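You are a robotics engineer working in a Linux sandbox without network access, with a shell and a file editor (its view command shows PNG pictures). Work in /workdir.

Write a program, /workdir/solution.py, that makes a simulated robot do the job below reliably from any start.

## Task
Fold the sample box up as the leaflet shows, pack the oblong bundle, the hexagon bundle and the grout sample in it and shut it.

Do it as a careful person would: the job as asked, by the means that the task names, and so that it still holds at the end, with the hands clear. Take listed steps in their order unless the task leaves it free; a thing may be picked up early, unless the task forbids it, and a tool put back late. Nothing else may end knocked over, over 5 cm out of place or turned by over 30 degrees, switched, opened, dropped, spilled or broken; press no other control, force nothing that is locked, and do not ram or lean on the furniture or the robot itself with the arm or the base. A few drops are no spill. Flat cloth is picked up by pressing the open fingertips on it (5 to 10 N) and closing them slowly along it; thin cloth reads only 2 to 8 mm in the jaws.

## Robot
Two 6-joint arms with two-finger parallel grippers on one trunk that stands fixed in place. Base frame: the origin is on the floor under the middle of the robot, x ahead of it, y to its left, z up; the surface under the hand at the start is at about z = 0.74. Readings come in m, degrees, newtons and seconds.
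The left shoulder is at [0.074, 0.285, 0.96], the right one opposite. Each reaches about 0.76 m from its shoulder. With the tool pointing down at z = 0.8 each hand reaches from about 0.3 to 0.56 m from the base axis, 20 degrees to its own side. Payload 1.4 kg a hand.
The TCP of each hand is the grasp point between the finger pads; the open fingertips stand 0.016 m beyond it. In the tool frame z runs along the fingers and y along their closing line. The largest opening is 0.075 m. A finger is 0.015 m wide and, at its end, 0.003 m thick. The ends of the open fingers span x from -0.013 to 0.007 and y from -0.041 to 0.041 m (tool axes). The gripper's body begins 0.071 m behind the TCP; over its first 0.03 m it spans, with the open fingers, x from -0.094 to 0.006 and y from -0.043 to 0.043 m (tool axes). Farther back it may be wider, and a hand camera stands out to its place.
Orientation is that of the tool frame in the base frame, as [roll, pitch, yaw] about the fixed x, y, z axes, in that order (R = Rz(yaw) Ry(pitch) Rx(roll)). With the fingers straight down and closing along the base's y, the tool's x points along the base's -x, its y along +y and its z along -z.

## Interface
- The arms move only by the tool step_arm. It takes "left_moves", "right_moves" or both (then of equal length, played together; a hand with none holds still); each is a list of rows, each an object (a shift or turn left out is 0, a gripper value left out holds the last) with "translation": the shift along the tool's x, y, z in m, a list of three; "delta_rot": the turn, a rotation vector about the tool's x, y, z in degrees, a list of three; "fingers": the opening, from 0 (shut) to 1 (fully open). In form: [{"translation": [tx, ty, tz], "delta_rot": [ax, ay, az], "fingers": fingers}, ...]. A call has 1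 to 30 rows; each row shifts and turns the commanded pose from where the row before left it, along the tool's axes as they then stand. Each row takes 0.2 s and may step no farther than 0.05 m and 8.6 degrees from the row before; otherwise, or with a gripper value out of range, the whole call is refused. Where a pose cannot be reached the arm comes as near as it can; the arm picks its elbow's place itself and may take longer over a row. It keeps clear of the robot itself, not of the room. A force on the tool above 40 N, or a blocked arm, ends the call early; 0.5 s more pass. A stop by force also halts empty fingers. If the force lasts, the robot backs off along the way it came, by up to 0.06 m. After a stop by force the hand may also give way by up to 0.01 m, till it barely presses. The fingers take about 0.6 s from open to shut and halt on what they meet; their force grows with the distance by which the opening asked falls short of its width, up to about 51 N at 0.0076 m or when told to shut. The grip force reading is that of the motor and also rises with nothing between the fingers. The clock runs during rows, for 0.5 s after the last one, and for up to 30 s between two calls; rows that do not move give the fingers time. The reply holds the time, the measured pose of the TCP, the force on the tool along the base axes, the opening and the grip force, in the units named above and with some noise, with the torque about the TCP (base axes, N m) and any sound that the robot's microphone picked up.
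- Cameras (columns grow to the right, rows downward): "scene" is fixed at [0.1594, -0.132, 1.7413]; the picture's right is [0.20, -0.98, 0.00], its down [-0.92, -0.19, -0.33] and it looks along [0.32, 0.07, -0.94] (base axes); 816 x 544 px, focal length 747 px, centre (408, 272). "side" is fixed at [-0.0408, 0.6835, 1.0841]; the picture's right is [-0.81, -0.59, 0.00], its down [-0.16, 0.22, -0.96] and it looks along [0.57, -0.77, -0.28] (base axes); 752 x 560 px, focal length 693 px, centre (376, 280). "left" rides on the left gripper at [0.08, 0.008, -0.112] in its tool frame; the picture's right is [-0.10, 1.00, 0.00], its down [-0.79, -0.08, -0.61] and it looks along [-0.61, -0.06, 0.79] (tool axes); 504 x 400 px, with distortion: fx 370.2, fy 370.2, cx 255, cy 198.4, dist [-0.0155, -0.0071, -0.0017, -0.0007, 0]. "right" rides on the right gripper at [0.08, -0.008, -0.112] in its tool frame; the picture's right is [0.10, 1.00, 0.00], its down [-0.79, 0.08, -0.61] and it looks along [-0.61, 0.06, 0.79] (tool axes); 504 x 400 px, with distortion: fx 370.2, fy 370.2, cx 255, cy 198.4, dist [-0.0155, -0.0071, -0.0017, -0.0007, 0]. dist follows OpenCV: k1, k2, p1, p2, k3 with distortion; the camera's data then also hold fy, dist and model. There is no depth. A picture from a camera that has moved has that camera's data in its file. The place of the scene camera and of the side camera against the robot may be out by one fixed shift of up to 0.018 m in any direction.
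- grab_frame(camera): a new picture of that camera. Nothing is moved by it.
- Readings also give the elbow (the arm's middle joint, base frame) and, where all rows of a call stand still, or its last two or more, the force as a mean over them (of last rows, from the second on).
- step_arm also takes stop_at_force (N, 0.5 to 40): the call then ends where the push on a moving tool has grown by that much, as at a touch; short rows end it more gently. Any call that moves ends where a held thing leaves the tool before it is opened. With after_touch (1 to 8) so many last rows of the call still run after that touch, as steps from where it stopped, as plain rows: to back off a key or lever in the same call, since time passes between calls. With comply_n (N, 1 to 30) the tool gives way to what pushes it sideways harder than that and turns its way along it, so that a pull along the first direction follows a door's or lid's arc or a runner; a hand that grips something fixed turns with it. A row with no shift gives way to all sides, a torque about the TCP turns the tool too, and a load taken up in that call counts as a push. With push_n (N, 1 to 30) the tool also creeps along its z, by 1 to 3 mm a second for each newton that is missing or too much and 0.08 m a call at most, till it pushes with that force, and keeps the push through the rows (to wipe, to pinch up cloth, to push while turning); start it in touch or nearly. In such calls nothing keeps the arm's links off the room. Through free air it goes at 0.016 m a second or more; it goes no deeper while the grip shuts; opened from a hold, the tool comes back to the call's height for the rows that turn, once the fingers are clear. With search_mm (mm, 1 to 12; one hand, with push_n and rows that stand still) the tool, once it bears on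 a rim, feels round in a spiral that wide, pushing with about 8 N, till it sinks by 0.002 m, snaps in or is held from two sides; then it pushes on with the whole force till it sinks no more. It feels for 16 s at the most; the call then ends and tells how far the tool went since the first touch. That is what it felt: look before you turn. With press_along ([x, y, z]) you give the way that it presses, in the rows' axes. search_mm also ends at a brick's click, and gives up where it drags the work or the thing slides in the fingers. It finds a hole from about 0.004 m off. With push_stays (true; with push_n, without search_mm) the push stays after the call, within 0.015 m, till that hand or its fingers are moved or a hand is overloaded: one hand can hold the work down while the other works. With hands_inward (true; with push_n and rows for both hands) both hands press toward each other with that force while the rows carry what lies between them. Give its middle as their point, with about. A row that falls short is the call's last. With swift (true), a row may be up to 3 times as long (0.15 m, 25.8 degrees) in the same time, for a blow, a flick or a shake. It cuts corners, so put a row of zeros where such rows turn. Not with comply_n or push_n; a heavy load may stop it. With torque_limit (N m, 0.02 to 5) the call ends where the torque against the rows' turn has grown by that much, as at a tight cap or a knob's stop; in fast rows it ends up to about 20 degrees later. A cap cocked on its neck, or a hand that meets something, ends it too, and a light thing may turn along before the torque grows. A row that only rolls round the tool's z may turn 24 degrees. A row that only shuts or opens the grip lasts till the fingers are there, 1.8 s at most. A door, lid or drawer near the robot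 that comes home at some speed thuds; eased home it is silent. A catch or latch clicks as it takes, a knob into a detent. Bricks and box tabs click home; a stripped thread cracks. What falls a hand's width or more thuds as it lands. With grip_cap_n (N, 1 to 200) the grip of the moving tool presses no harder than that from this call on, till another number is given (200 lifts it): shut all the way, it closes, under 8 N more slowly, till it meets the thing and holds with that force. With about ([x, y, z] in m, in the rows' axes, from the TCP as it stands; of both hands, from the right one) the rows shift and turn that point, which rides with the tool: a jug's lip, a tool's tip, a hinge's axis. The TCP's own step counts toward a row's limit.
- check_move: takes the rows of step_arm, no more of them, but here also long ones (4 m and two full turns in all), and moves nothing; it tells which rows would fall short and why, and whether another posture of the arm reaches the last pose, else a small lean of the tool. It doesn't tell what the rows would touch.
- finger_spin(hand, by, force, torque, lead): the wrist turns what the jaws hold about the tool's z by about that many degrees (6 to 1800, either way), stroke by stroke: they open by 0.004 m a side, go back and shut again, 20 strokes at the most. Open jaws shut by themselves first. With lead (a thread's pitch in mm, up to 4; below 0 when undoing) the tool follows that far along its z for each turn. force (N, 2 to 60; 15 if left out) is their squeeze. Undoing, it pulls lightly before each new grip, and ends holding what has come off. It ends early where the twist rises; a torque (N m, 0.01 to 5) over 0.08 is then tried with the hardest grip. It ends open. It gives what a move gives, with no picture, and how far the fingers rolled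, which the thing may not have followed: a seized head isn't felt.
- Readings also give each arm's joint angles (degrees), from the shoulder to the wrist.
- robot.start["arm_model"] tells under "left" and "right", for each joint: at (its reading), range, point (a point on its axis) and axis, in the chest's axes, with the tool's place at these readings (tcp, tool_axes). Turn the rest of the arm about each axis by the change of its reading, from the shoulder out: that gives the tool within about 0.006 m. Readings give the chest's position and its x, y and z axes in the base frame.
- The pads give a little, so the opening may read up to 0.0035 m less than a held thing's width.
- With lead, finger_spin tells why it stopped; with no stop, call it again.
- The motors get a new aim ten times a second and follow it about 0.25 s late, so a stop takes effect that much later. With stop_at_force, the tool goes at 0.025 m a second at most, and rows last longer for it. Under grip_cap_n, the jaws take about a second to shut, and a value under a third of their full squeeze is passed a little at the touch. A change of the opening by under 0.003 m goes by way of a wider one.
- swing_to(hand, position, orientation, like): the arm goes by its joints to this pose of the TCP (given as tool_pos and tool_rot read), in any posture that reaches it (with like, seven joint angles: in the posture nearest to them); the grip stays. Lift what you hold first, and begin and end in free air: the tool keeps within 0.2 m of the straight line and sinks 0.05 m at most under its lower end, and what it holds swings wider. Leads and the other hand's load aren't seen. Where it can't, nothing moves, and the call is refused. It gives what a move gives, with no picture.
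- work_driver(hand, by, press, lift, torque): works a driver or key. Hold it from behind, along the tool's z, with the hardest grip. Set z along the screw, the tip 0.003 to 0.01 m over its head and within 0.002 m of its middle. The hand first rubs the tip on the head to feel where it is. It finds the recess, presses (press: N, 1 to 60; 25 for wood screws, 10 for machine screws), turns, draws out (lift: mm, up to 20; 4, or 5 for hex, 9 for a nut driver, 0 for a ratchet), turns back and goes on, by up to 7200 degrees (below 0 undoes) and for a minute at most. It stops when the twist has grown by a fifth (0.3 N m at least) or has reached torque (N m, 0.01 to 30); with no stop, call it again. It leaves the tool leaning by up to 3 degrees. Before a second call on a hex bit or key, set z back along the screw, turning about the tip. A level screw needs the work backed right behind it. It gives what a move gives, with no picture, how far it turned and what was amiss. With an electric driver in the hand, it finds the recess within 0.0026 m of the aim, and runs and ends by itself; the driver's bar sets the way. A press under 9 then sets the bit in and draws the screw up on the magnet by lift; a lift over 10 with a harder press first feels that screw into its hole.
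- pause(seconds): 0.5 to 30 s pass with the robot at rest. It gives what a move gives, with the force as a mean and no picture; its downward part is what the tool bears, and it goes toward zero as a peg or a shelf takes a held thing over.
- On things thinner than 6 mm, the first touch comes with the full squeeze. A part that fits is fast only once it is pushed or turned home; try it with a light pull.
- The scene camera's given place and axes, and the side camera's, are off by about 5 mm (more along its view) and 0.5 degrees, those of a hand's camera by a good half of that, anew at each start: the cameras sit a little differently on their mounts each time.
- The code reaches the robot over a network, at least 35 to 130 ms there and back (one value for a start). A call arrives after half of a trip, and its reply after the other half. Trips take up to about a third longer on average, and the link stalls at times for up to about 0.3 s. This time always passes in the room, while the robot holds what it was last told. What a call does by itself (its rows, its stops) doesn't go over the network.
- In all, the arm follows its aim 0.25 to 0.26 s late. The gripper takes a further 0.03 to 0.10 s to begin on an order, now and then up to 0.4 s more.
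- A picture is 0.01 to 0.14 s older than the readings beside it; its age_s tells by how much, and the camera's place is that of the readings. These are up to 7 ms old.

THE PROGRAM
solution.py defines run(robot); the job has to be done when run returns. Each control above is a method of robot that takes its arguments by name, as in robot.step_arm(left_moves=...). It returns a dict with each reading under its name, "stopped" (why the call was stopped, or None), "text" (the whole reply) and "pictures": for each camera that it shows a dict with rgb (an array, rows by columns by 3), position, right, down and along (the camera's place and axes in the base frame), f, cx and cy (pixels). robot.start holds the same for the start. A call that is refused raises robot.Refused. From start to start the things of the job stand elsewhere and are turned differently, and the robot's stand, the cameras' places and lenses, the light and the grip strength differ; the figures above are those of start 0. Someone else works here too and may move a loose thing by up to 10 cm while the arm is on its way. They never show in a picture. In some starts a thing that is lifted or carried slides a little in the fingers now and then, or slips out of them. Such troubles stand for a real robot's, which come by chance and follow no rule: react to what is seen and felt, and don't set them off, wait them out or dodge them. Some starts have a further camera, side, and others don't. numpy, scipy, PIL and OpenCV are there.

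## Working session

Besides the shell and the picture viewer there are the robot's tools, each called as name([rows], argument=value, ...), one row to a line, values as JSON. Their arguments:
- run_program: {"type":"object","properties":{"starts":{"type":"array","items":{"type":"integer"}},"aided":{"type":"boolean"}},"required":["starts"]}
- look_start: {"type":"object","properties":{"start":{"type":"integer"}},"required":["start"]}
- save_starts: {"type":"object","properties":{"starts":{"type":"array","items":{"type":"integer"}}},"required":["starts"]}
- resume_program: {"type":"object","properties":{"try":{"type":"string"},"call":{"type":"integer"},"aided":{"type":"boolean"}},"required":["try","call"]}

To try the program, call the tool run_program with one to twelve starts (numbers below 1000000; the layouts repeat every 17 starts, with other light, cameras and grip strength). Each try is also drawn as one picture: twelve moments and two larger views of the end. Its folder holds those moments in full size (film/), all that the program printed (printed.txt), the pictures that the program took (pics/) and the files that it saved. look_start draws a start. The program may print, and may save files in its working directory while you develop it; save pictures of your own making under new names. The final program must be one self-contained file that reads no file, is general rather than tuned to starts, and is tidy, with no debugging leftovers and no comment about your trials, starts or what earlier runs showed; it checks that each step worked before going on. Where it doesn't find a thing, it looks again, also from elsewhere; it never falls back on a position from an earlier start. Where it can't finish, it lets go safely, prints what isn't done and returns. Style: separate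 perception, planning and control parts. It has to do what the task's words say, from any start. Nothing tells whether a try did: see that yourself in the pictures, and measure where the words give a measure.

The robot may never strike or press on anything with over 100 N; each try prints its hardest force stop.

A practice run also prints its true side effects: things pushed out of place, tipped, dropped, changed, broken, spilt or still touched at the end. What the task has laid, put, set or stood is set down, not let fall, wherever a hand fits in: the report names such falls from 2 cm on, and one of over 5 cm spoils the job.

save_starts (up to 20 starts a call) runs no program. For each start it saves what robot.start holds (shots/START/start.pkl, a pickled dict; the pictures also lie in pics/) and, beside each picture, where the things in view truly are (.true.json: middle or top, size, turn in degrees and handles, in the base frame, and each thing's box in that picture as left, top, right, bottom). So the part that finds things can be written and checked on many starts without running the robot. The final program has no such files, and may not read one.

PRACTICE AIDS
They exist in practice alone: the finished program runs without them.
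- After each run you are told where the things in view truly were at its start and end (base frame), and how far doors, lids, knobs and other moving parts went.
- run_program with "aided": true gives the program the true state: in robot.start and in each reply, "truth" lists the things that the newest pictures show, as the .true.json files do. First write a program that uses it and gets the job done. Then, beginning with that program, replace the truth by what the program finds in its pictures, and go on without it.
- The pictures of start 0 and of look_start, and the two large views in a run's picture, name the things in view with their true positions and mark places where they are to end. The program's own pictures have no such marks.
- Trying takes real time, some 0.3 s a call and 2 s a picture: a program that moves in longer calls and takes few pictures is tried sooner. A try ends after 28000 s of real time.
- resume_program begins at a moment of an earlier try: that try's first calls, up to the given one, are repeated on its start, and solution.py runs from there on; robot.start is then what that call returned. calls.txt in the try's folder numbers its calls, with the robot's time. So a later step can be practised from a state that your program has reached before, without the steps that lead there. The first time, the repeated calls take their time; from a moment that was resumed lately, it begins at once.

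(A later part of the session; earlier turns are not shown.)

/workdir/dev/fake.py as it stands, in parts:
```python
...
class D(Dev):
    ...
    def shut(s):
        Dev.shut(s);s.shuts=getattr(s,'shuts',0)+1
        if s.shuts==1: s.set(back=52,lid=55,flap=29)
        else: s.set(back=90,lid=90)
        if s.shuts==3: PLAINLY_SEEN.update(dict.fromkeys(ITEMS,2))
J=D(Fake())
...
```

```bash
cd /workdir; sed -i 's/if s.shuts==3: PLAINLY_SEEN.update(dict.fromkeys(ITEMS,2))/if s.shuts==3: globals()["find_thing"]=lambda *a:(0,None)/' dev/fake.py; mkdir -p bak/056; cp solution.py dev/{kin,model,shape,see,track,place,plan,ctl,job,devh,devj}.py bak/056/; sync; tail -20 solution.py
```

```text
    def stages(self):
        return {"finding the blank": self.survey, "making room": self.clear_room, "folding the sides": self.fold_sides,
                "turning the ears": self.turn_ears, "folding the front wall": self.fold_front,
                "folding the lid": self.fold_lid, "packing": self.pack_all, "shutting the box": self.shut_lid}


def run(robot):
    """Fold the sample box up, pack the three samples in it and shut it."""
    job = Job(robot)
    undone = job.stages()
    try:
        for name, stage in job.stages().items():
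            stage()
            del undone[name]
    except (Failure, robot.Refused) as failure:
        job.get_clear()
        print("Gave up on %s. Not done: %s." % (failure, ", ".join(undone)))
    else:
        print("The box is folded, packed and shut.")
```

run_program(starts=[157,158,159,160,161,162,163,164,165,166,169,172])

```text
start 157: the program ran to its end; ended at 1346 s after 993 calls; force stops 1, the hardest at 40 N; side effects: none; picture: runs/056_start157/film.png
truly, at the start (base frame, m): sample box middle [0.311, 0.165, 0.741], turned -18.0 degrees; oblong bundle middle [0.37, -0.219, 0.75], turned 160.0 degrees; sample box inside top [0.311, 0.166, 0.743], turned -18.0 degrees; hexagon bundle middle [0.319, -0.109, 0.75], turned 167.0 degrees; grout sample middle [0.614, -0.173, 0.755], turned 133.0 degrees; sample box front wall middle [0.279, 0.062, 0.741], turned to -0.0 degrees (shut 90.0, open 0.0); sample box wall top middle [0.27, 0.035, 0.741], turned to -0.0 degrees (shut 90.0, open 0.0); sample box right side middle [0.423, 0.129, 0.741], turned to 0.0 degrees (shut 90.0, open 0.0); sample box right front ear middle [0.39, 0.027, 0.741], turned to -0.0 degrees (shut 90.0, open 0.0); sample box inner wall middle [0.261, 0.008, 0.741], turned to -0.0 degrees (shut 90.0, open 0.0); sample box left side middle [0.199, 0.2, 0.741], turned to 0.0 degrees (shut 90.0, open 0.0); sample box left front ear middle [0.167, 0.097, 0.741], turned to -0.0 degrees (shut 90.0, open 0.0); sample box back wall middle [0.343, 0.267, 0.741], turned to -0.0 degrees (shut 90.0, open 0.0); sample box right back ear middle [0.455, 0.231, 0.741], turned to 0.0 degrees (shut 90.0, open 0.0); sample box left back ear middle [0.231, 0.302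, 0.741], turned to 0.0 degrees (shut 90.0, open 0.0); leaflet middle [0.615, 0.106, 0.873], turned -85.0 degrees
truly, at the end (base frame, m): sample box middle [0.389, -0.075, 0.741], turned 0.0 degrees; oblong bundle middle [0.355, -0.062, 0.753], turned -91.0 degrees; sample box inside top [0.389, -0.074, 0.743], turned 0.0 degrees; hexagon bundle middle [0.425, -0.036, 0.753], turned -92.0 degrees; grout sample middle [0.421, -0.099, 0.758], turned 143.0 degrees; sample box wall top middle [0.389, -0.154, 0.793], turned to 86.9 degrees (shut 90.0, open 0.0); sample box lid middle [0.389, -0.068, 0.793], turned to 91.8 degrees (shut 90.0, open 0.0); sample box lid flap middle [0.389, -0.146, 0.773], turned to 87.8 degrees (shut 90.0, open 0.0); sample box inner wall middle [0.389, -0.15, 0.768], turned to 92.3 degrees (shut 90.0, open 0.0); sample box front wall middle [0.389, -0.157, 0.767], turned to 89.4 degrees (shut 90.0, open 0.0); sample box left front ear middle [0.326, -0.154, 0.767], turned to 89.6 degrees (shut 90.0, open 0.0); sample box right front ear middle [0.451, -0.154, 0.767], turned to 89.6 degrees (shut 90.0, open 0.0); sample box left lid wing middle [0.306, -0.071, 0.774], turned to 103.0 degrees (shut 90.0, open 0.0); sample box left side middle [0.297, -0.075, 0.767], turned to 89.5 degrees (shut 90.0, open 0.0); sample box right lid wing middle [0.473, -0.072, 0.774], turned to 97.8 degrees (shut 90.0, open 0.0); sample box left back ear middle [0.326, 0.003, 0.767], turned to 89.4 degrees (shut 90.0, open 0.0)
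truly, parts that move: sample box front wall turns from 90 (shut) to 0 (open) degrees: -0 at the start, -0.3 to 91.1 on the way, 89.4 at the end; sample box wall top turns from 90 (shut) to 0 (open) degrees: -0 at the start, -0 to 88 on the way, 86.9 at the end; sample box right side turns from 90 (shut) to 0 (open) degrees: 0 at the start, 0 to 146.4 on the way, 89.5 at the end; sample box right front ear turns from 90 (shut) to 0 (open) degrees: -0 at the start, -27.9 to 145.4 on the way, 89.6 at the end; sample box inner wall turns from 90 (shut) to 0 (open) degrees: -0 at the start, -0.2 to 124.3 on the way, 92.3 at the end; sample box left side turns from 90 (shut) to 0 (open) degrees: 0 at the start, 0 to 143.9 on the way, 89.5 at the end; sample box left front ear turns from 90 (shut) to 0 (open) degrees: -0 at the start, -15.4 to 149.8 on the way, 89.6 at the end; sample box back wall turns from 90 (shut) to 0 (open) degrees: -0 at the start, -0.3 to 90.5 on the way, 87.5 at the end
the far front ear: a move was stopped: out of reach
the near back ear: a move was stopped: out of reach
The box is folded, packed and shut.

start 158: the program ran to its end; ended at 1994 s after 1414 calls; force stops 1, the hardest at 40 N; side effects: none; picture: runs/056_start158/film.png
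truly, at the start (base frame, m): sample box middle [0.359, 0.128, 0.741], turned 54.0 degrees; oblong bundle middle [0.662, 0.043, 0.75], turned -24.0 degrees; sample box inside top [0.358, 0.129, 0.743], turned 54.0 degrees; hexagon bundle middle [0.569, -0.095, 0.75], turned 142.0 degrees; grout sample middle [0.526, -0.173, 0.755], turned 129.0 degrees; sample box back wall middle [0.272, 0.19, 0.741], turned to -0.0 degrees (shut 90.0, open 0.0); sample box right side middle [0.428, 0.222, 0.741], turned to 0.0 degrees (shut 90.0, open 0.0); sample box right back ear middle [0.341, 0.285, 0.741], turned to 0.0 degrees (shut 90.0, open 0.0); sample box front wall middle [0.446, 0.065, 0.741], turned to -0.0 degrees (shut 90.0, open 0.0); sample box lid middle [0.19, 0.25, 0.741], turned to 0.0 degrees (shut 90.0, open 0.0); sample box right front ear middle [0.515, 0.159, 0.741], turned to -0.0 degrees (shut 90.0, open 0.0); sample box left side middle [0.291, 0.033, 0.741], turned to 0.0 degrees (shut 90.0, open 0.0); sample box left back ear middle [0.204, 0.095, 0.741], turned to 0.0 degrees (shut 90.0, open 0.0); sample box right lid wing middle [0.25, 0.339, 0.741], turned to 0.0 degrees (shut 90.0, open 0.0); sample box wall top middle [0.47, 0.048, 0.741], turned to -0.0 degrees (shut 90.0, open 0.0); sample box left front ear middle [0.378, -0.03, 0.741], turned to -0.0 degrees (shut 90.0, open 0.0)
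truly, at the end (base frame, m): sample box middle [0.419, -0.058, 0.741], turned 21.0 degrees; oblong bundle middle [0.378, -0.062, 0.753], turned -69.0 degrees; sample box inside top [0.418, -0.056, 0.743], turned 21.0 degrees; hexagon bundle middle [0.438, -0.004, 0.753], turned 53.0 degrees; grout sample middle [0.459, -0.062, 0.758], turned -68.0 degrees; sample box lid flap middle [0.341, 0.141, 0.904], turned to 67.3 degrees (shut 90.0, open 0.0); sample box right lid wing middle [0.44, 0.123, 0.842], turned to 94.6 degrees (shut 90.0, open 0.0); sample box lid middle [0.355, 0.104, 0.827], turned to 19.0 degrees (shut 90.0, open 0.0); sample box left lid wing middle [0.282, 0.062, 0.842], turned to 98.8 degrees (shut 90.0, open 0.0); sample box right back ear middle [0.449, 0.039, 0.767], turned to 88.5 degrees (shut 90.0, open 0.0); sample box back wall middle [0.381, 0.038, 0.755], turned to 31.3 degrees (shut 90.0, open 0.0); sample box left back ear middle [0.331, -0.008, 0.767], turned to 88.6 degrees (shut 90.0, open 0.0); sample box wall top middle [0.447, -0.131, 0.793], turned to 88.2 degrees (shut 90.0, open 0.0); sample box left side middle [0.333, -0.092, 0.767], turned to 89.2 degrees (shut 90.0, open 0.0); sample box left front ear middle [0.389, -0.154, 0.767], turned to 89.6 degrees (shut 90.0, open 0.0); sample box right side middle [0.504, -0.025, 0.767], turned to 89.2 degrees (shut 90.0, open 0.0)
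truly, parts that move: sample box back wall turns from 90 (shut) to 0 (open) degrees: -0 at the start, -0.8 to 90.5 on the way, 31.3 at the end; sample box right side turns from 90 (shut) to 0 (open) degrees: 0 at the start, 0 to 147.7 on the way, 89.2 at the end; sample box right back ear turns from 90 (shut) to 0 (open) degrees: 0 at the start, -31.8 to 149.7 on the way, 88.5 at the end; sample box front wall turns from 90 (shut) to 0 (open) degrees: -0 at the start, -0.3 to 90.6 on the way, 89.4 at the end; sample box lid turns from 90 (shut) to 0 (open) degrees: 0 at the start, -0.5 to 87.5 on the way, 19 at the end; sample box right front ear turns from 90 (shut) to 0 (open) degrees: -0 at the start, -31.8 to 150.3 on the way, 89.6 at the end; sample box left side turns from 90 (shut) to 0 (open) degrees: 0 at the start, 0 to 151.6 on the way, 89.2 at the end; sample box left back ear turns from 90 (shut) to 0 (open) degrees: 0 at the start, -47.6 to 149.8 on the way, 88.6 at the end
moving the samples aside: no free way
shutting the lid: the lid does not stay up
shutting the lid: the lid does not stay up
shutting the lid: the lid does not stay up
shutting the lid: the lid does not stay up
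shutting the lid: the lid does not stay up
shutting the lid: the lid does not stay up
shutting the lid: the lid does not stay up
Gave up on shutting the lid. Not done: shutting the box.

start 159: the program ran to its end; ended at 1311 s after 955 calls; force stops 0; side effects: none; picture: runs/056_start159/film.png
truly, at the start (base frame, m): sample box middle [0.405, 0.032, 0.741], turned -18.0 degrees; oblong bundle middle [0.535, -0.259, 0.75], turned -61.0 degrees; sample box inside top [0.405, 0.033, 0.743], turned -18.0 degrees; hexagon bundle middle [0.381, -0.212, 0.75], turned -151.0 degrees; grout sample middle [0.598, -0.146, 0.755], turned 53.0 degrees; sample box left side middle [0.294, 0.069, 0.741], turned to 0.0 degrees (shut 90.0, open 0.0); sample box left front ear middle [0.26, -0.033, 0.741], turned to -0.0 degrees (shut 90.0, open 0.0); sample box inner wall middle [0.353, -0.124, 0.741], turned to -0.0 degrees (shut 90.0, open 0.0); sample box front wall middle [0.371, -0.07, 0.741], turned to -0.0 degrees (shut 90.0, open 0.0); sample box wall top middle [0.362, -0.097, 0.741], turned to -0.0 degrees (shut 90.0, open 0.0); sample box left back ear middle [0.328, 0.17, 0.741], turned to 0.0 degrees (shut 90.0, open 0.0); sample box right front ear middle [0.482, -0.107, 0.741], turned to -0.0 degrees (shut 90.0, open 0.0); sample box back wall middle [0.439, 0.133, 0.741], turned to -0.0 degrees (shut 90.0, open 0.0); sample box right side middle [0.516, -0.005, 0.741], turned to 0.0 degrees (shut 90.0, open 0.0); sample box left lid wing middle [0.371, 0.267, 0.741], turned to 0.0 degrees (shut 90.0, open 0.0); sample box right back ear middle [0.55, 0.096, 0.741], turned to 0.0 degrees (shut 90.0, open 0.0)
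truly, at the end (base frame, m): sample box middle [0.451, -0.097, 0.741], turned 2.0 degrees; oblong bundle middle [0.415, -0.083, 0.753], turned -87.0 degrees; sample box inside top [0.451, -0.095, 0.743], turned 2.0 degrees; hexagon bundle middle [0.487, -0.053, 0.753], turned -28.0 degrees; grout sample middle [0.485, -0.119, 0.758], turned -150.0 degrees; sample box wall top middle [0.454, -0.175, 0.793], turned to 87.0 degrees (shut 90.0, open 0.0); sample box lid middle [0.451, -0.089, 0.791], turned to 93.1 degrees (shut 90.0, open 0.0); sample box lid flap middle [0.453, -0.167, 0.769], turned to 86.6 degrees (shut 90.0, open 0.0); sample box inner wall middle [0.453, -0.171, 0.768], turned to 92.2 degrees (shut 90.0, open 0.0); sample box front wall middle [0.454, -0.178, 0.767], turned to 89.4 degrees (shut 90.0, open 0.0); sample box left front ear middle [0.391, -0.177, 0.767], turned to 89.6 degrees (shut 90.0, open 0.0); sample box right front ear middle [0.516, -0.173, 0.767], turned to 89.6 degrees (shut 90.0, open 0.0); sample box left lid wing middle [0.367, -0.095, 0.772], turned to 98.3 degrees (shut 90.0, open 0.0); sample box left side middle [0.36, -0.099, 0.767], turned to 89.7 degrees (shut 90.0, open 0.0); sample box right lid wing middle [0.536, -0.09, 0.772], turned to 96.8 degrees (shut 90.0, open 0.0); sample box right side middle [0.543, -0.094, 0.767], turned to 90.2 degrees (shut 90.0, open 0.0)
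truly, parts that move: sample box left side turns from 90 (shut) to 0 (open) degrees: 0 at the start, 0 to 147.9 on the way, 89.7 at the end; sample box left front ear turns from 90 (shut) to 0 (open) degrees: -0 at the start, -33.3 to 149.1 on the way, 89.6 at the end; sample box inner wall turns from 90 (shut) to 0 (open) degrees: -0 at the start, -0 to 135.9 on the way, 92.2 at the end; sample box front wall turns from 90 (shut) to 0 (open) degrees: -0 at the start, -0.3 to 90.6 on the way, 89.4 at the end; sample box wall top turns from 90 (shut) to 0 (open) degrees: -0 at the start, -0 to 89.4 on the way, 87 at the end; sample box left back ear turns from 90 (shut) to 0 (open) degrees: 0 at the start, -28 to 150.1 on the way, 89.5 at the end; sample box right front ear turns from 90 (shut) to 0 (open) degrees: -0 at the start, -63 to 149.5 on the way, 89.6 at the end; sample box back wall turns from 90 (shut) to 0 (open) degrees: -0 at the start, -0.5 to 90.5 on the way, 87.6 at the end
The box is folded, packed and shut.

start 160: the program ran to its end; ended at 1305 s after 991 calls; force stops 0; side effects: none; picture: runs/056_start160/film.png
truly, at the start (base frame, m): sample box middle [0.443, 0.143, 0.741], turned -9.0 degrees; oblong bundle middle [0.386, -0.288, 0.75], turned -101.0 degrees; sample box inside top [0.443, 0.145, 0.743], turned -9.0 degrees; hexagon bundle middle [0.457, -0.166, 0.75], turned 74.0 degrees; grout sample middle [0.518, -0.301, 0.755], turned 31.0 degrees; sample box left front ear middle [0.311, 0.056, 0.741], turned to -0.0 degrees (shut 90.0, open 0.0); sample box left side middle [0.328, 0.162, 0.741], turned to 0.0 degrees (shut 90.0, open 0.0); sample box front wall middle [0.426, 0.038, 0.741],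 turned to -0.0 degrees (shut 90.0, open 0.0); sample box wall top middle [0.422, 0.009, 0.741], turned to -0.0 degrees (shut 90.0, open 0.0); sample box inner wall middle [0.417, -0.019, 0.741], turned to -0.0 degrees (shut 90.0, open 0.0); sample box left back ear middle [0.345, 0.267, 0.741], turned to 0.0 degrees (shut 90.0, open 0.0); sample box back wall middle [0.46, 0.249, 0.741], turned to -0.0 degrees (shut 90.0, open 0.0); sample box right front ear middle [0.542, 0.019, 0.741], turned to -0.0 degrees (shut 90.0, open 0.0); sample box right side middle [0.559, 0.125, 0.741], turned to 0.0 degrees (shut 90.0, open 0.0); sample box left lid wing middle [0.372, 0.37, 0.741], turned to 0.0 degrees (shut 90.0, open 0.0); sample box right back ear middle [0.576, 0.23, 0.741], turned to 0.0 degrees (shut 90.0, open 0.0)
truly, at the end (base frame, m): sample box middle [0.449, -0.081, 0.741], turned 3.0 degrees; oblong bundle middle [0.414, -0.068, 0.753], turned 93.0 degrees; sample box inside top [0.449, -0.079, 0.743], turned 3.0 degrees; hexagon bundle middle [0.483, -0.039, 0.753], turned -117.0 degrees; sample box wall top middle [0.453, -0.159, 0.793], turned to 88.0 degrees (shut 90.0, open 0.0); sample box lid middle [0.449, -0.073, 0.791], turned to 93.3 degrees (shut 90.0, open 0.0); sample box lid flap middle [0.452, -0.151, 0.769], turned to 86.5 degrees (shut 90.0, open 0.0); sample box inner wall middle [0.453, -0.155, 0.768], turned to 91.2 degrees (shut 90.0, open 0.0); sample box front wall middle [0.453, -0.162, 0.767], turned to 89.4 degrees (shut 90.0, open 0.0); sample box left front ear middle [0.391, -0.162, 0.767], turned to 89.6 degrees (shut 90.0, open 0.0); sample box right front ear middle [0.515, -0.156, 0.767], turned to 89.6 degrees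 (shut 90.0, open 0.0); sample box left lid wing middle [0.366, -0.08, 0.772], turned to 101.6 degrees (shut 90.0, open 0.0); sample box left side middle [0.358, -0.085, 0.767], turned to 90.7 degrees (shut 90.0, open 0.0); sample box right lid wing middle [0.533, -0.072, 0.772], turned to 98.0 degrees (shut 90.0, open 0.0); sample box right side middle [0.541, -0.076, 0.767], turned to 89.5 degrees (shut 90.0, open 0.0); sample box back wall middle [0.445, 0.002, 0.767], turned to 87.6 degrees (shut 90.0, open 0.0)
truly, parts that move: sample box left front ear turns from 90 (shut) to 0 (open) degrees: -0 at the start, -70.9 to 150.1 on the way, 89.6 at the end; sample box left side turns from 90 (shut) to 0 (open) degrees: 0 at the start, 0 to 159.2 on the way, 90.7 at the end; sample box front wall turns from 90 (shut) to 0 (open) degrees: -0 at the start, -0.3 to 90.6 on the way, 89.4 at the end; sample box wall top turns from 90 (shut) to 0 (open) degrees: -0 at the start, -0 to 90.5 on the way, 88 at the end; sample box inner wall turns from 90 (shut) to 0 (open) degrees: -0 at the start, -0 to 136.3 on the way, 91.2 at the end; sample box left back ear turns from 90 (shut) to 0 (open) degrees: 0 at the start, -73 to 150.3 on the way, 89.5 at the end; sample box back wall turns from 90 (shut) to 0 (open) degrees: -0 at the start, -2.4 to 90.5 on the way, 87.6 at the end; sample box right front ear turns from 90 (shut) to 0 (open) degrees: -0 at the start, -30.5 to 150 on the way, 89.6 at the end
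The box is folded, packed and shut.

start 161: the program ran to its end; ended at 1438 s after 1063 calls; force stops 1, the hardest at 40 N; side effects: none; picture: runs/056_start161/film.png
truly, at the start (base frame, m): sample box middle [0.395, 0.108, 0.741], turned 39.0 degrees; oblong bundle middle [0.495, -0.144, 0.75], turned -123.0 degrees; sample box inside top [0.394, 0.11, 0.743], turned 39.0 degrees; hexagon bundle middle [0.321, -0.141, 0.75], turned 14.0 degrees; grout sample middle [0.515, -0.251, 0.755], turned -102.0 degrees; sample box left front ear middle [0.371, -0.049, 0.741], turned to -0.0 degrees (shut 90.0, open 0.0); sample box left back ear middle [0.237, 0.118, 0.741], turned to 0.0 degrees (shut 90.0, open 0.0); sample box left side middle [0.304, 0.035, 0.741], turned to 0.0 degrees (shut 90.0, open 0.0); sample box back wall middle [0.328, 0.192, 0.741], turned to -0.0 degrees (shut 90.0, open 0.0); sample box left lid wing middle [0.179, 0.208, 0.741], turned to 0.0 degrees (shut 90.0, open 0.0); sample box inner wall middle [0.498, -0.02, 0.741], turned to -0.0 degrees (shut 90.0, open 0.0); sample box wall top middle [0.48, 0.002, 0.741], turned to -0.0 degrees (shut 90.0, open 0.0); sample box front wall middle [0.462, 0.024, 0.741], turned to -0.0 degrees (shut 90.0, open 0.0); sample box lid middle [0.264, 0.272, 0.741], turned to -0.0 degrees (shut 90.0, open 0.0); sample box right back ear middle [0.42, 0.265, 0.741], turned to 0.0 degrees (shut 90.0, open 0.0); sample box right side middle [0.487, 0.181, 0.741], turned to -0.0 degrees (shut 90.0, open 0.0)
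truly, at the end (base frame, m): sample box middle [0.444, -0.094, 0.741], turned 2.0 degrees; oblong bundle middle [0.408, -0.086, 0.753], turned -89.0 degrees; sample box inside top [0.444, -0.093, 0.743], turned 2.0 degrees; hexagon bundle middle [0.478, -0.055, 0.753], turned 154.0 degrees; grout sample middle [0.48, -0.117, 0.758], turned 129.0 degrees; sample box wall top middle [0.447, -0.173, 0.793], turned to 88.4 degrees (shut 90.0, open 0.0); sample box lid middle [0.444, -0.087, 0.794], turned to 91.5 degrees (shut 90.0, open 0.0); sample box lid flap middle [0.447, -0.165, 0.774], turned to 88.1 degrees (shut 90.0, open 0.0); sample box inner wall middle [0.447, -0.169, 0.768], turned to 90.8 degrees (shut 90.0, open 0.0); sample box front wall middle [0.447, -0.176, 0.767], turned to 89.4 degrees (shut 90.0, open 0.0); sample box left front ear middle [0.385, -0.175, 0.767], turned to 89.6 degrees (shut 90.0, open 0.0); sample box right front ear middle [0.509, -0.171, 0.767], turned to 89.6 degrees (shut 90.0, open 0.0); sample box left lid wing middle [0.361, -0.093, 0.775], turned to 99.8 degrees (shut 90.0, open 0.0); sample box left side middle [0.353, -0.097, 0.767], turned to 90.4 degrees (shut 90.0, open 0.0); sample box right lid wing middle [0.528, -0.088, 0.774], turned to 98.4 degrees (shut 90.0, open 0.0); sample box right side middle [0.536, -0.091, 0.767], turned to 89.6 degrees (shut 90.0, open 0.0)
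truly, parts that move: sample box left front ear turns from 90 (shut) to 0 (open) degrees: -0 at the start, -56.4 to 149.9 on the way, 89.6 at the end; sample box left back ear turns from 90 (shut) to 0 (open) degrees: 0 at the start, -59.7 to 149.5 on the way, 89.5 at the end; sample box left side turns from 90 (shut) to 0 (open) degrees: 0 at the start, 0 to 155.1 on the way, 90.4 at the end; sample box back wall turns from 90 (shut) to 0 (open) degrees: -0 at the start, -1.8 to 90.5 on the way, 87.5 at the end; sample box left lid wing turns from 90 (shut) to 0 (open) degrees: 0 at the start, 0 to 167.5 on the way, 99.8 at the end; sample box inner wall turns from 90 (shut) to 0 (open) degrees: -0 at the start, -0 to 135.5 on the way, 90.8 at the end; sample box wall top turns from 90 (shut) to 0 (open) degrees: -0 at the start, -0 to 90.5 on the way, 88.4 at the end; sample box front wall turns from 90 (shut) to 0 (open) degrees: -0 at the start, -0.3 to 90.5 on the way, 89.4 at the end
The box is folded, packed and shut.

start 162: the program ran to its end; ended at 1198 s after 955 calls; force stops 0; side effects: none; picture: runs/056_start162/film.png
truly, at the start (base frame, m): sample box middle [0.431, -0.001, 0.741], turned 9.0 degrees; oblong bundle middle [0.42, -0.293, 0.75], turned 106.0 degrees; sample box inside top [0.43, 0.001, 0.743], turned 9.0 degrees; hexagon bundle middle [0.314, -0.195, 0.75], turned 2.0 degrees; grout sample middle [0.696, -0.176, 0.755], turned 122.0 degrees; sample box left back ear middle [0.298, 0.086, 0.741], turned to 0.0 degrees (shut 90.0, open 0.0); sample box left side middle [0.315, -0.02, 0.741], turned to 0.0 degrees (shut 90.0, open 0.0); sample box back wall middle [0.413, 0.105, 0.741], turned to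 -0.0 degrees (shut 90.0, open 0.0); sample box left lid wing middle [0.291, 0.192, 0.741], turned to 0.0 degrees (shut 90.0, open 0.0); sample box left front ear middle [0.333, -0.126, 0.741], turned to -0.0 degrees (shut 90.0, open 0.0); sample box lid middle [0.397, 0.206, 0.741], turned to 0.0 degrees (shut 90.0, open 0.0); sample box front wall middle [0.448, -0.106, 0.741], turned to -0.0 degrees (shut 90.0, open 0.0); sample box inner wall middle [0.457, -0.163, 0.741], turned to -0.0 degrees (shut 90.0, open 0.0); sample box wall top middle [0.453, -0.135, 0.741], turned to -0.0 degrees (shut 90.0, open 0.0); sample box right back ear middle [0.529, 0.124, 0.741], turned to 0.0 degrees (shut 90.0, open 0.0); sample box right side middle [0.546, 0.019, 0.741], turned to 0.0 degrees (shut 90.0, open 0.0)
truly, at the end (base frame, m): sample box middle [0.458, -0.094, 0.741], turned 2.0 degrees; oblong bundle middle [0.492, -0.08, 0.753], turned 92.0 degrees; sample box inside top [0.458, -0.093, 0.743], turned 2.0 degrees; hexagon bundle middle [0.424, -0.054, 0.753], turned 23.0 degrees; grout sample middle [0.426, -0.116, 0.758], turned -176.0 degrees; sample box wall top middle [0.461, -0.173, 0.793], turned to 90.1 degrees (shut 90.0, open 0.0); sample box lid middle [0.458, -0.089, 0.79], turned to 91.8 degrees (shut 90.0, open 0.0); sample box inner wall middle [0.46, -0.169, 0.767], turned to 89.1 degrees (shut 90.0, open 0.0); sample box front wall middle [0.461, -0.176, 0.767], turned to 89.4 degrees (shut 90.0, open 0.0); sample box lid flap middle [0.46, -0.166, 0.767], turned to 88.4 degrees (shut 90.0, open 0.0); sample box left front ear middle [0.398, -0.175, 0.767], turned to 89.6 degrees (shut 90.0, open 0.0); sample box right front ear middle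 [0.523, -0.171, 0.767], turned to 89.6 degrees (shut 90.0, open 0.0); sample box left lid wing middle [0.375, -0.095, 0.771], turned to 102.0 degrees (shut 90.0, open 0.0); sample box left side middle [0.366, -0.097, 0.767], turned to 89.4 degrees (shut 90.0, open 0.0); sample box right lid wing middle [0.542, -0.089, 0.771], turned to 98.4 degrees (shut 90.0, open 0.0); sample box right side middle [0.55, -0.091, 0.767], turned to 89.4 degrees (shut 90.0, open 0.0)
truly, parts that move: sample box left back ear turns from 90 (shut) to 0 (open) degrees: 0 at the start, -17.9 to 149.2 on the way, 89.6 at the end; sample box left side turns from 90 (shut) to 0 (open) degrees: 0 at the start, 0 to 142.6 on the way, 89.4 at the end; sample box back wall turns from 90 (shut) to 0 (open) degrees: -0 at the start, -2.4 to 90.5 on the way, 89.9 at the end; sample box left lid wing turns from 90 (shut) to 0 (open) degrees: 0 at the start, 0 to 171.3 on the way, 102 at the end; sample box left front ear turns from 90 (shut) to 0 (open) degrees: -0 at the start, -13.5 to 149.9 on the way, 89.6 at the end; sample box lid turns from 90 (shut) to 0 (open) degrees: 0 at the start, -0.5 to 91.8 on the way, 91.8 at the end; sample box front wall turns from 90 (shut) to 0 (open) degrees: -0 at the start, -1.1 to 90.5 on the way, 89.4 at the end; sample box inner wall turns from 90 (shut) to 0 (open) degrees: -0 at the start, -0 to 109.7 on the way, 89.1 at the end
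packing the grout sample: it is not where it was
The box is folded, packed and shut.

start 163: the program ran to its end; ended at 1418 s after 1085 calls; force stops 2, the hardest at 40 N; side effects: none; picture: runs/056_start163/film.png
truly, at the start (base frame, m): sample box middle [0.37, 0.226, 0.741], turned 5.0 degrees; oblong bundle middle [0.485, -0.237, 0.75], turned 25.0 degrees; sample box inside top [0.369, 0.227, 0.743], turned 5.0 degrees; hexagon bundle middle [0.308, -0.148, 0.75], turned 164.0 degrees; grout sample middle [0.247, 0.006, 0.755], turned 98.0 degrees; sample box left front ear middle [0.262, 0.109, 0.741], turned to -0.0 degrees (shut 90.0, open 0.0); sample box left side middle [0.253, 0.216, 0.741], turned to 0.0 degrees (shut 90.0, open 0.0); sample box front wall middle [0.378, 0.119, 0.741], turned to -0.0 degrees (shut 90.0, open 0.0); sample box wall top middle [0.381, 0.09, 0.741], turned to -0.0 degrees (shut 90.0, open 0.0); sample box inner wall middle [0.383, 0.062, 0.741], turned to -0.0 degrees (shut 90.0, open 0.0); sample box left back ear middle [0.244, 0.322, 0.741], turned to 0.0 degrees (shut 90.0, open 0.0); sample box back wall middle [0.361, 0.333, 0.741], turned to -0.0 degrees (shut 90.0, open 0.0); sample box right front ear middle [0.495, 0.128, 0.741], turned to -0.0 degrees (shut 90.0, open 0.0); sample box right side middle [0.486, 0.235, 0.741], turned to 0.0 degrees (shut 90.0, open 0.0); sample box right back ear middle [0.477, 0.342, 0.741], turned to 0.0 degrees (shut 90.0, open 0.0); sample box left lid wing middle [0.246, 0.429, 0.741], turned to 0.0 degrees (shut 90.0, open 0.0)
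truly, at the end (base frame, m): sample box middle [0.447, -0.09, 0.741], turned 12.0 degrees; oblong bundle middle [0.407, -0.084, 0.753], turned 102.0 degrees; hexagon bundle middle [0.475, -0.044, 0.753], turned -89.0 degrees; grout sample middle [0.486, -0.105, 0.758], turned 178.0 degrees; sample box wall top middle [0.462, -0.167, 0.793], turned to 80.6 degrees (shut 90.0, open 0.0); sample box lid middle [0.445, -0.083, 0.794], turned to 91.3 degrees (shut 90.0, open 0.0); sample box lid flap middle [0.461, -0.159, 0.775], turned to 88.3 degrees (shut 90.0, open 0.0); sample box inner wall middle [0.462, -0.163, 0.768], turned to 98.5 degrees (shut 90.0, open 0.0); sample box front wall middle [0.463, -0.17, 0.767], turned to 89.5 degrees (shut 90.0, open 0.0); sample box left front ear middle [0.401, -0.179, 0.767], turned to 89.6 degrees (shut 90.0, open 0.0); sample box left lid wing middle [0.364, -0.103, 0.775], turned to 100.1 degrees (shut 90.0, open 0.0); sample box right front ear middle [0.524, -0.154, 0.767], turned to 89.6 degrees (shut 90.0, open 0.0); sample box left side middle [0.357, -0.108, 0.767], turned to 89.4 degrees (shut 90.0, open 0.0); sample box right lid wing middle [0.528, -0.069, 0.775], turned to 99.0 degrees (shut 90.0, open 0.0); sample box right side middle [0.536, -0.071, 0.767], turned to 89.5 degrees (shut 90.0, open 0.0); sample box left back ear middle [0.369, -0.026, 0.767], turned to 89.4 degrees (shut 90.0, open 0.0)
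truly, parts that move: sample box left front ear turns from 90 (shut) to 0 (open) degrees: -0 at the start, -25.9 to 149.9 on the way, 89.6 at the end; sample box left side turns from 90 (shut) to 0 (open) degrees: 0 at the start, 0 to 146.7 on the way, 89.4 at the end; sample box front wall turns from 90 (shut) to 0 (open) degrees: -0 at the start, -0.3 to 90.5 on the way, 89.5 at the end; sample box wall top turns from 90 (shut) to 0 (open) degrees: -0 at the start, -0.1 to 81.5 on the way, 80.6 at the end; sample box inner wall turns from 90 (shut) to 0 (open) degrees: -0 at the start, -0 to 119.6 on the way, 98.5 at the end; sample box left back ear turns from 90 (shut) to 0 (open) degrees: 0 at the start, -27.9 to 150.2 on the way, 89.4 at the end; sample box back wall turns from 90 (shut) to 0 (open) degrees: -0 at the start, -2 to 90.5 on the way, 87.5 at the end; sample box right front ear turns from 90 (shut) to 0 (open) degrees: -0 at the start, -28.1 to 150.3 on the way, 89.6 at the end
the far side: a move was stopped: out of reach
The box is folded, packed and shut.

start 164: the program ran to its end; ended at 1200 s after 944 calls; force stops 0; side effects: none; picture: runs/056_start164/film.png
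truly, at the start (base frame, m): sample box middle [0.436, 0.076, 0.741], turned 16.0 degrees; oblong bundle middle [0.489, -0.234, 0.75], turned -14.0 degrees; sample box inside top [0.435, 0.078, 0.743], turned 16.0 degrees; hexagon bundle middle [0.333, -0.143, 0.75], turned 58.0 degrees; grout sample middle [0.676, -0.193, 0.755], turned -45.0 degrees; sample box left side middle [0.323, 0.044, 0.741], turned to 0.0 degrees (shut 90.0, open 0.0); sample box left back ear middle [0.294, 0.147, 0.741], turned to 0.0 degrees (shut 90.0, open 0.0); sample box left front ear middle [0.353, -0.059, 0.741], turned to -0.0 degrees (shut 90.0, open 0.0); sample box left lid wing middle [0.275, 0.251, 0.741], turned to 0.0 degrees (shut 90.0, open 0.0); sample box back wall middle [0.406, 0.179, 0.741], turned to -0.0 degrees (shut 90.0, open 0.0); sample box inner wall middle [0.481, -0.082, 0.741], turned to -0.0 degrees (shut 90.0, open 0.0); sample box wall top middle [0.473, -0.055, 0.741], turned to -0.0 degrees (shut 90.0, open 0.0); sample box lid middle [0.379, 0.277, 0.741], turned to 0.0 degrees (shut 90.0, open 0.0); sample box front wall middle [0.465, -0.027, 0.741], turned to -0.0 degrees (shut 90.0, open 0.0); sample box right back ear middle [0.519, 0.211, 0.741], turned to 0.0 degrees (shut 90.0, open 0.0); sample box right side middle [0.548, 0.108, 0.741], turned to 0.0 degrees (shut 90.0, open 0.0)
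truly, at the end (base frame, m): sample box middle [0.456, -0.091, 0.741], turned 2.0 degrees; oblong bundle middle [0.418, -0.082, 0.753], turned 91.0 degrees; sample box inside top [0.456, -0.089, 0.743], turned 2.0 degrees; hexagon bundle middle [0.489, -0.048, 0.753], turned -151.0 degrees; grout sample middle [0.491, -0.113, 0.758], turned 27.0 degrees; sample box wall top middle [0.459, -0.169, 0.793], turned to 89.6 degrees (shut 90.0, open 0.0); sample box lid middle [0.456, -0.083, 0.789], turned to 94.5 degrees (shut 90.0, open 0.0); sample box inner wall middle [0.459, -0.165, 0.767], turned to 89.6 degrees (shut 90.0, open 0.0); sample box front wall middle [0.459, -0.172, 0.767], turned to 89.4 degrees (shut 90.0, open 0.0); sample box lid flap middle [0.459, -0.161, 0.765], turned to 85.2 degrees (shut 90.0, open 0.0); sample box left front ear middle [0.397, -0.171, 0.767], turned to 89.6 degrees (shut 90.0, open 0.0); sample box right front ear middle [0.521, -0.167, 0.767], turned to 89.6 degrees (shut 90.0, open 0.0); sample box left lid wing middle [0.373, -0.089, 0.77], turned to 100.3 degrees (shut 90.0, open 0.0); sample box left side middle [0.365, -0.094, 0.767], turned to 89.6 degrees (shut 90.0, open 0.0); sample box right lid wing middle [0.541, -0.083, 0.77], turned to 96.9 degrees (shut 90.0, open 0.0); sample box right side middle [0.548, -0.087, 0.767], turned to 89.7 degrees (shut 90.0, open 0.0)
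truly, parts that move: sample box left side turns from 90 (shut) to 0 (open) degrees: 0 at the start, 0 to 159 on the way, 89.6 at the end; sample box left back ear turns from 90 (shut) to 0 (open) degrees: 0 at the start, -72.5 to 149.6 on the way, 89.5 at the end; sample box left front ear turns from 90 (shut) to 0 (open) degrees: -0 at the start, -67 to 150.3 on the way, 89.6 at the end; sample box left lid wing turns from 90 (shut) to 0 (open) degrees: 0 at the start, 0 to 168.6 on the way, 100.3 at the end; sample box back wall turns from 90 (shut) to 0 (open) degrees: -0 at the start, -2.4 to 90.5 on the way, 87.7 at the end; sample box inner wall turns from 90 (shut) to 0 (open) degrees: -0 at the start, -0 to 110.6 on the way, 89.6 at the end; sample box wall top turns from 90 (shut) to 0 (open) degrees: -0 at the start, -0 to 90.3 on the way, 89.6 at the end; sample box lid turns from 90 (shut) to 0 (open) degrees: 0 at the start, -0.5 to 94.5 on the way, 94.5 at the end
The box is folded, packed and shut.

start 165: the program ran to its end; ended at 1562 s after 1234 calls; force stops 1, the hardest at 40 N; side effects: none; picture: runs/056_start165/film.png
truly, at the start (base frame, m): sample box middle [0.442, 0.177, 0.741], turned 17.0 degrees; oblong bundle middle [0.546, -0.121, 0.75], turned -170.0 degrees; sample box inside top [0.441, 0.178, 0.743], turned 17.0 degrees; hexagon bundle middle [0.39, -0.095, 0.75], turned -179.0 degrees; grout sample middle [0.476, -0.206, 0.755], turned 151.0 degrees; sample box left side middle [0.329, 0.143, 0.741], turned to 0.0 degrees (shut 90.0, open 0.0); sample box left front ear middle [0.361, 0.04, 0.741], turned to -0.0 degrees (shut 90.0, open 0.0); sample box left back ear middle [0.299, 0.245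, 0.741], turned to 0.0 degrees (shut 90.0, open 0.0); sample box front wall middle [0.473, 0.074, 0.741], turned to -0.0 degrees (shut 90.0, open 0.0); sample box wall top middle [0.481, 0.046, 0.741], turned to -0.0 degrees (shut 90.0, open 0.0); sample box inner wall middle [0.489, 0.019, 0.741], turned to -0.0 degrees (shut 90.0, open 0.0); sample box back wall middle [0.411, 0.279, 0.741], turned to -0.0 degrees (shut 90.0, open 0.0); sample box left lid wing middle [0.278, 0.349, 0.741], turned to 0.0 degrees (shut 90.0, open 0.0); sample box right side middle [0.554, 0.21, 0.741], turned to 0.0 degrees (shut 90.0, open 0.0); sample box right front ear middle [0.585, 0.107, 0.741], turned to -0.0 degrees (shut 90.0, open 0.0); sample box lid middle [0.381, 0.377, 0.741], turned to -0.0 degrees (shut 90.0, open 0.0)
truly, at the end (base frame, m): sample box middle [0.396, -0.098, 0.741], turned 10.0 degrees; oblong bundle middle [0.358, -0.09, 0.753], turned -79.0 degrees; sample box inside top [0.396, -0.096, 0.743], turned 10.0 degrees; hexagon bundle middle [0.422, -0.053, 0.753], turned -10.0 degrees; grout sample middle [0.436, -0.115, 0.758], turned -19.0 degrees; sample box wall top middle [0.411, -0.175, 0.793], turned to 81.2 degrees (shut 90.0, open 0.0); sample box lid middle [0.395, -0.09, 0.794], turned to 91.2 degrees (shut 90.0, open 0.0); sample box lid flap middle [0.409, -0.167, 0.775], turned to 88.3 degrees (shut 90.0, open 0.0); sample box inner wall middle [0.41, -0.171, 0.768], turned to 97.9 degrees (shut 90.0, open 0.0); sample box front wall middle [0.411, -0.178, 0.767], turned to 89.5 degrees (shut 90.0, open 0.0); sample box left front ear middle [0.349, -0.186, 0.767], turned to 89.6 degrees (shut 90.0, open 0.0); sample box left lid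 wing middle [0.313, -0.109, 0.775], turned to 99.8 degrees (shut 90.0, open 0.0); sample box right front ear middle [0.472, -0.163, 0.767], turned to 89.6 degrees (shut 90.0, open 0.0); sample box left side middle [0.306, -0.114, 0.767], turned to 89.4 degrees (shut 90.0, open 0.0); sample box right lid wing middle [0.481, -0.079, 0.775], turned to 92.2 degrees (shut 90.0, open 0.0); sample box right side middle [0.487, -0.081, 0.767], turned to 89.4 degrees (shut 90.0, open 0.0)
truly, parts that move: sample box left side turns from 90 (shut) to 0 (open) degrees: 0 at the start, 0 to 145.1 on the way, 89.4 at the end; sample box left front ear turns from 90 (shut) to 0 (open) degrees: -0 at the start, -24.7 to 150.1 on the way, 89.6 at the end; sample box left back ear turns from 90 (shut) to 0 (open) degrees: 0 at the start, -24.6 to 150 on the way, 89.4 at the end; sample box front wall turns from 90 (shut) to 0 (open) degrees: -0 at the start, -0.3 to 90.6 on the way, 89.5 at the end; sample box wall top turns from 90 (shut) to 0 (open) degrees: -0 at the start, -0 to 82.9 on the way, 81.2 at the end; sample box inner wall turns from 90 (shut) to 0 (open) degrees: -0 at the start, -0.1 to 132.9 on the way, 97.9 at the end; sample box back wall turns from 90 (shut) to 0 (open) degrees: -0 at the start, -0.7 to 90.5 on the way, 87.4 at the end; sample box left lid wing turns from 90 (shut) to 0 (open) degrees: 0 at the start, 0 to 167.8 on the way, 99.8 at the end
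the far wing: its edge did not come up
the far wing: its edge did not come up
The box is folded, packed and shut.

start 166: the program ran to its end; ended at 1305 s after 925 calls; force stops 0; side effects: none; picture: runs/056_start166/film.png
truly, at the start (base frame, m): sample box middle [0.439, -0.007, 0.741], turned 19.0 degrees; oblong bundle middle [0.417, -0.363, 0.75], turned 164.0 degrees; sample box inside top [0.438, -0.006, 0.743], turned 19.0 degrees; hexagon bundle middle [0.395, -0.261, 0.75], turned 23.0 degrees; grout sample middle [0.685, -0.225, 0.755], turned 172.0 degrees; sample box left back ear middle [0.293, 0.056, 0.741], turned to 0.0 degrees (shut 90.0, open 0.0); sample box left side middle [0.328, -0.045, 0.741], turned to 0.0 degrees (shut 90.0, open 0.0); sample box left front ear middle [0.363, -0.147, 0.741], turned to -0.0 degrees (shut 90.0, open 0.0); sample box back wall middle [0.404, 0.094, 0.741], turned to -0.0 degrees (shut 90.0, open 0.0); sample box left lid wing middle [0.269, 0.159, 0.741], turned to 0.0 degrees (shut 90.0, open 0.0); sample box inner wall middle [0.492, -0.163, 0.741], turned to -0.0 degrees (shut 90.0, open 0.0); sample box lid middle [0.371, 0.191, 0.741], turned to -0.0 degrees (shut 90.0, open 0.0); sample box wall top middle [0.483, -0.136, 0.741], turned to -0.0 degrees (shut 90.0, open 0.0); sample box front wall middle [0.473, -0.109, 0.741], turned to -0.0 degrees (shut 90.0, open 0.0); sample box right back ear middle [0.515, 0.132, 0.741], turned to 0.0 degrees (shut 90.0, open 0.0); sample box right side middle [0.549, 0.031, 0.741], turned to 0.0 degrees (shut 90.0, open 0.0)
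truly, at the end (base frame, m): sample box middle [0.466, -0.092, 0.741], turned 2.0 degrees; oblong bundle middle [0.431, -0.083, 0.753], turned -87.0 degrees; sample box inside top [0.466, -0.091, 0.743], turned 2.0 degrees; hexagon bundle middle [0.5, -0.05, 0.753], turned -147.0 degrees; grout sample middle [0.503, -0.115, 0.758], turned -108.0 degrees; sample box wall top middle [0.469, -0.171, 0.793], turned to 81.7 degrees (shut 90.0, open 0.0); sample box lid middle [0.466, -0.085, 0.79], turned to 93.8 degrees (shut 90.0, open 0.0); sample box inner wall middle [0.469, -0.167, 0.768], turned to 97.4 degrees (shut 90.0, open 0.0); sample box lid flap middle [0.468, -0.162, 0.767], turned to 85.9 degrees (shut 90.0, open 0.0); sample box front wall middle [0.469, -0.174, 0.767], turned to 89.5 degrees (shut 90.0, open 0.0); sample box left front ear middle [0.406, -0.173, 0.767], turned to 89.6 degrees (shut 90.0, open 0.0); sample box right front ear middle [0.531, -0.168, 0.767], turned to 89.6 degrees (shut 90.0, open 0.0); sample box left lid wing middle [0.382, -0.091, 0.771], turned to 100.3 degrees (shut 90.0, open 0.0); sample box left side middle [0.374, -0.096, 0.767], turned to 89.6 degrees (shut 90.0, open 0.0); sample box right lid wing middle [0.55, -0.085, 0.771], turned to 96.4 degrees (shut 90.0, open 0.0); sample box right side middle [0.557, -0.089, 0.767], turned to 89.6 degrees (shut 90.0, open 0.0)
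truly, parts that move: sample box left back ear turns from 90 (shut) to 0 (open) degrees: 0 at the start, -23.1 to 149.6 on the way, 89.4 at the end; sample box left side turns from 90 (shut) to 0 (open) degrees: 0 at the start, 0 to 144.5 on the way, 89.6 at the end; sample box left front ear turns from 90 (shut) to 0 (open) degrees: -0 at the start, -23.1 to 150.3 on the way, 89.6 at the end; sample box back wall turns from 90 (shut) to 0 (open) degrees: -0 at the start, -0.3 to 90.5 on the way, 87.6 at the end; sample box left lid wing turns from 90 (shut) to 0 (open) degrees: 0 at the start, 0 to 169 on the way, 100.3 at the end; sample box inner wall turns from 90 (shut) to 0 (open) degrees: -0 at the start, -0 to 127.7 on the way, 97.4 at the end; sample box lid turns from 90 (shut) to 0 (open) degrees: -0 at the start, -0.4 to 93.8 on the way, 93.8 at the end; sample box wall top turns from 90 (shut) to 0 (open) degrees: -0 at the start, -0 to 83.5 on the way, 81.7 at the end
The box is folded, packed and shut.

start 169: the program ran to its end; ended at 523 s after 406 calls; force stops 0; side effects: none; picture: runs/056_start169/film.png
truly, at the start (base frame, m): sample box middle [0.352, 0.128, 0.741], turned 44.0 degrees; oblong bundle middle [0.527, -0.093, 0.75], turned -17.0 degrees; sample box inside top [0.351, 0.13, 0.743], turned 44.0 degrees; hexagon bundle middle [0.624, -0.027, 0.75], turned 105.0 degrees; grout sample middle [0.289, -0.089, 0.755], turned 103.0 degrees; sample box right side middle [0.436, 0.21, 0.741], turned to 0.0 degrees (shut 90.0, open 0.0); sample box right back ear middle [0.362, 0.286, 0.741], turned to 0.0 degrees (shut 90.0, open 0.0); leaflet middle [0.533, 0.324, 0.873], turned -55.0 degrees; sample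 box back wall middle [0.277, 0.205, 0.741], turned to -0.0 degrees (shut 90.0, open 0.0); sample box right front ear middle [0.511, 0.133, 0.741], turned to -0.0 degrees (shut 90.0, open 0.0); sample box right lid wing middle [0.28, 0.355, 0.741], turned to 0.0 degrees (shut 90.0, open 0.0); sample box lid middle [0.206, 0.278, 0.741], turned to 0.0 degrees (shut 90.0, open 0.0); sample box front wall middle [0.427, 0.051, 0.741], turned to -0.0 degrees (shut 90.0, open 0.0); sample box left front ear middle [0.343, -0.03, 0.741], turned to -0.0 degrees (shut 90.0, open 0.0); sample box wall top middle [0.447, 0.031, 0.741], turned to -0.0 degrees (shut 90.0, open 0.0); sample box left side middle [0.268, 0.047, 0.741], turned to 0.0 degrees (shut 90.0, open 0.0)
truly, at the end (base frame, m): sample box middle [0.338, 0.055, 0.742], turned 21.0 degrees; oblong bundle middle [0.604, -0.237, 0.751], turned -40.0 degrees; sample box inside top [0.338, 0.057, 0.743], turned 21.0 degrees; hexagon bundle middle [0.507, -0.157, 0.75], turned 140.0 degrees; grout sample middle [0.3, 0.515, 0.755], turned -81.0 degrees; sample box right side middle [0.424, 0.089, 0.767], turned to 87.9 degrees (shut 90.0, open 0.0); sample box right back ear middle [0.393, 0.19, 0.767], turned to -13.8 degrees (shut 90.0, open 0.0); sample box left front ear middle [0.308, -0.041, 0.768], turned to 88.5 degrees (shut 90.0, open 0.0); sample box right front ear middle [0.426, 0.004, 0.768], turned to 88.3 degrees (shut 90.0, open 0.0); sample box inner wall middle [0.397, -0.096, 0.753], turned to 20.2 degrees (shut 90.0, open 0.0); sample box back wall middle [0.299, 0.155, 0.742], turned to -0.1 degrees (shut 90.0, open 0.0); sample box front wall middle [0.377, -0.045, 0.742], turned to 0.4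 degrees (shut 90.0, open 0.0); sample box wall top middle [0.387, -0.072, 0.742], turned to 5.1 degrees (shut 90.0, open 0.0); sample box left side middle [0.252, 0.022, 0.767], turned to 87.8 degrees (shut 90.0, open 0.0); sample box left back ear middle [0.207, 0.118, 0.767], turned to -13.5 degrees (shut 90.0, open 0.0); sample box lid middle [0.263, 0.25, 0.741], turned to 0.1 degrees (shut 90.0, open 0.0)
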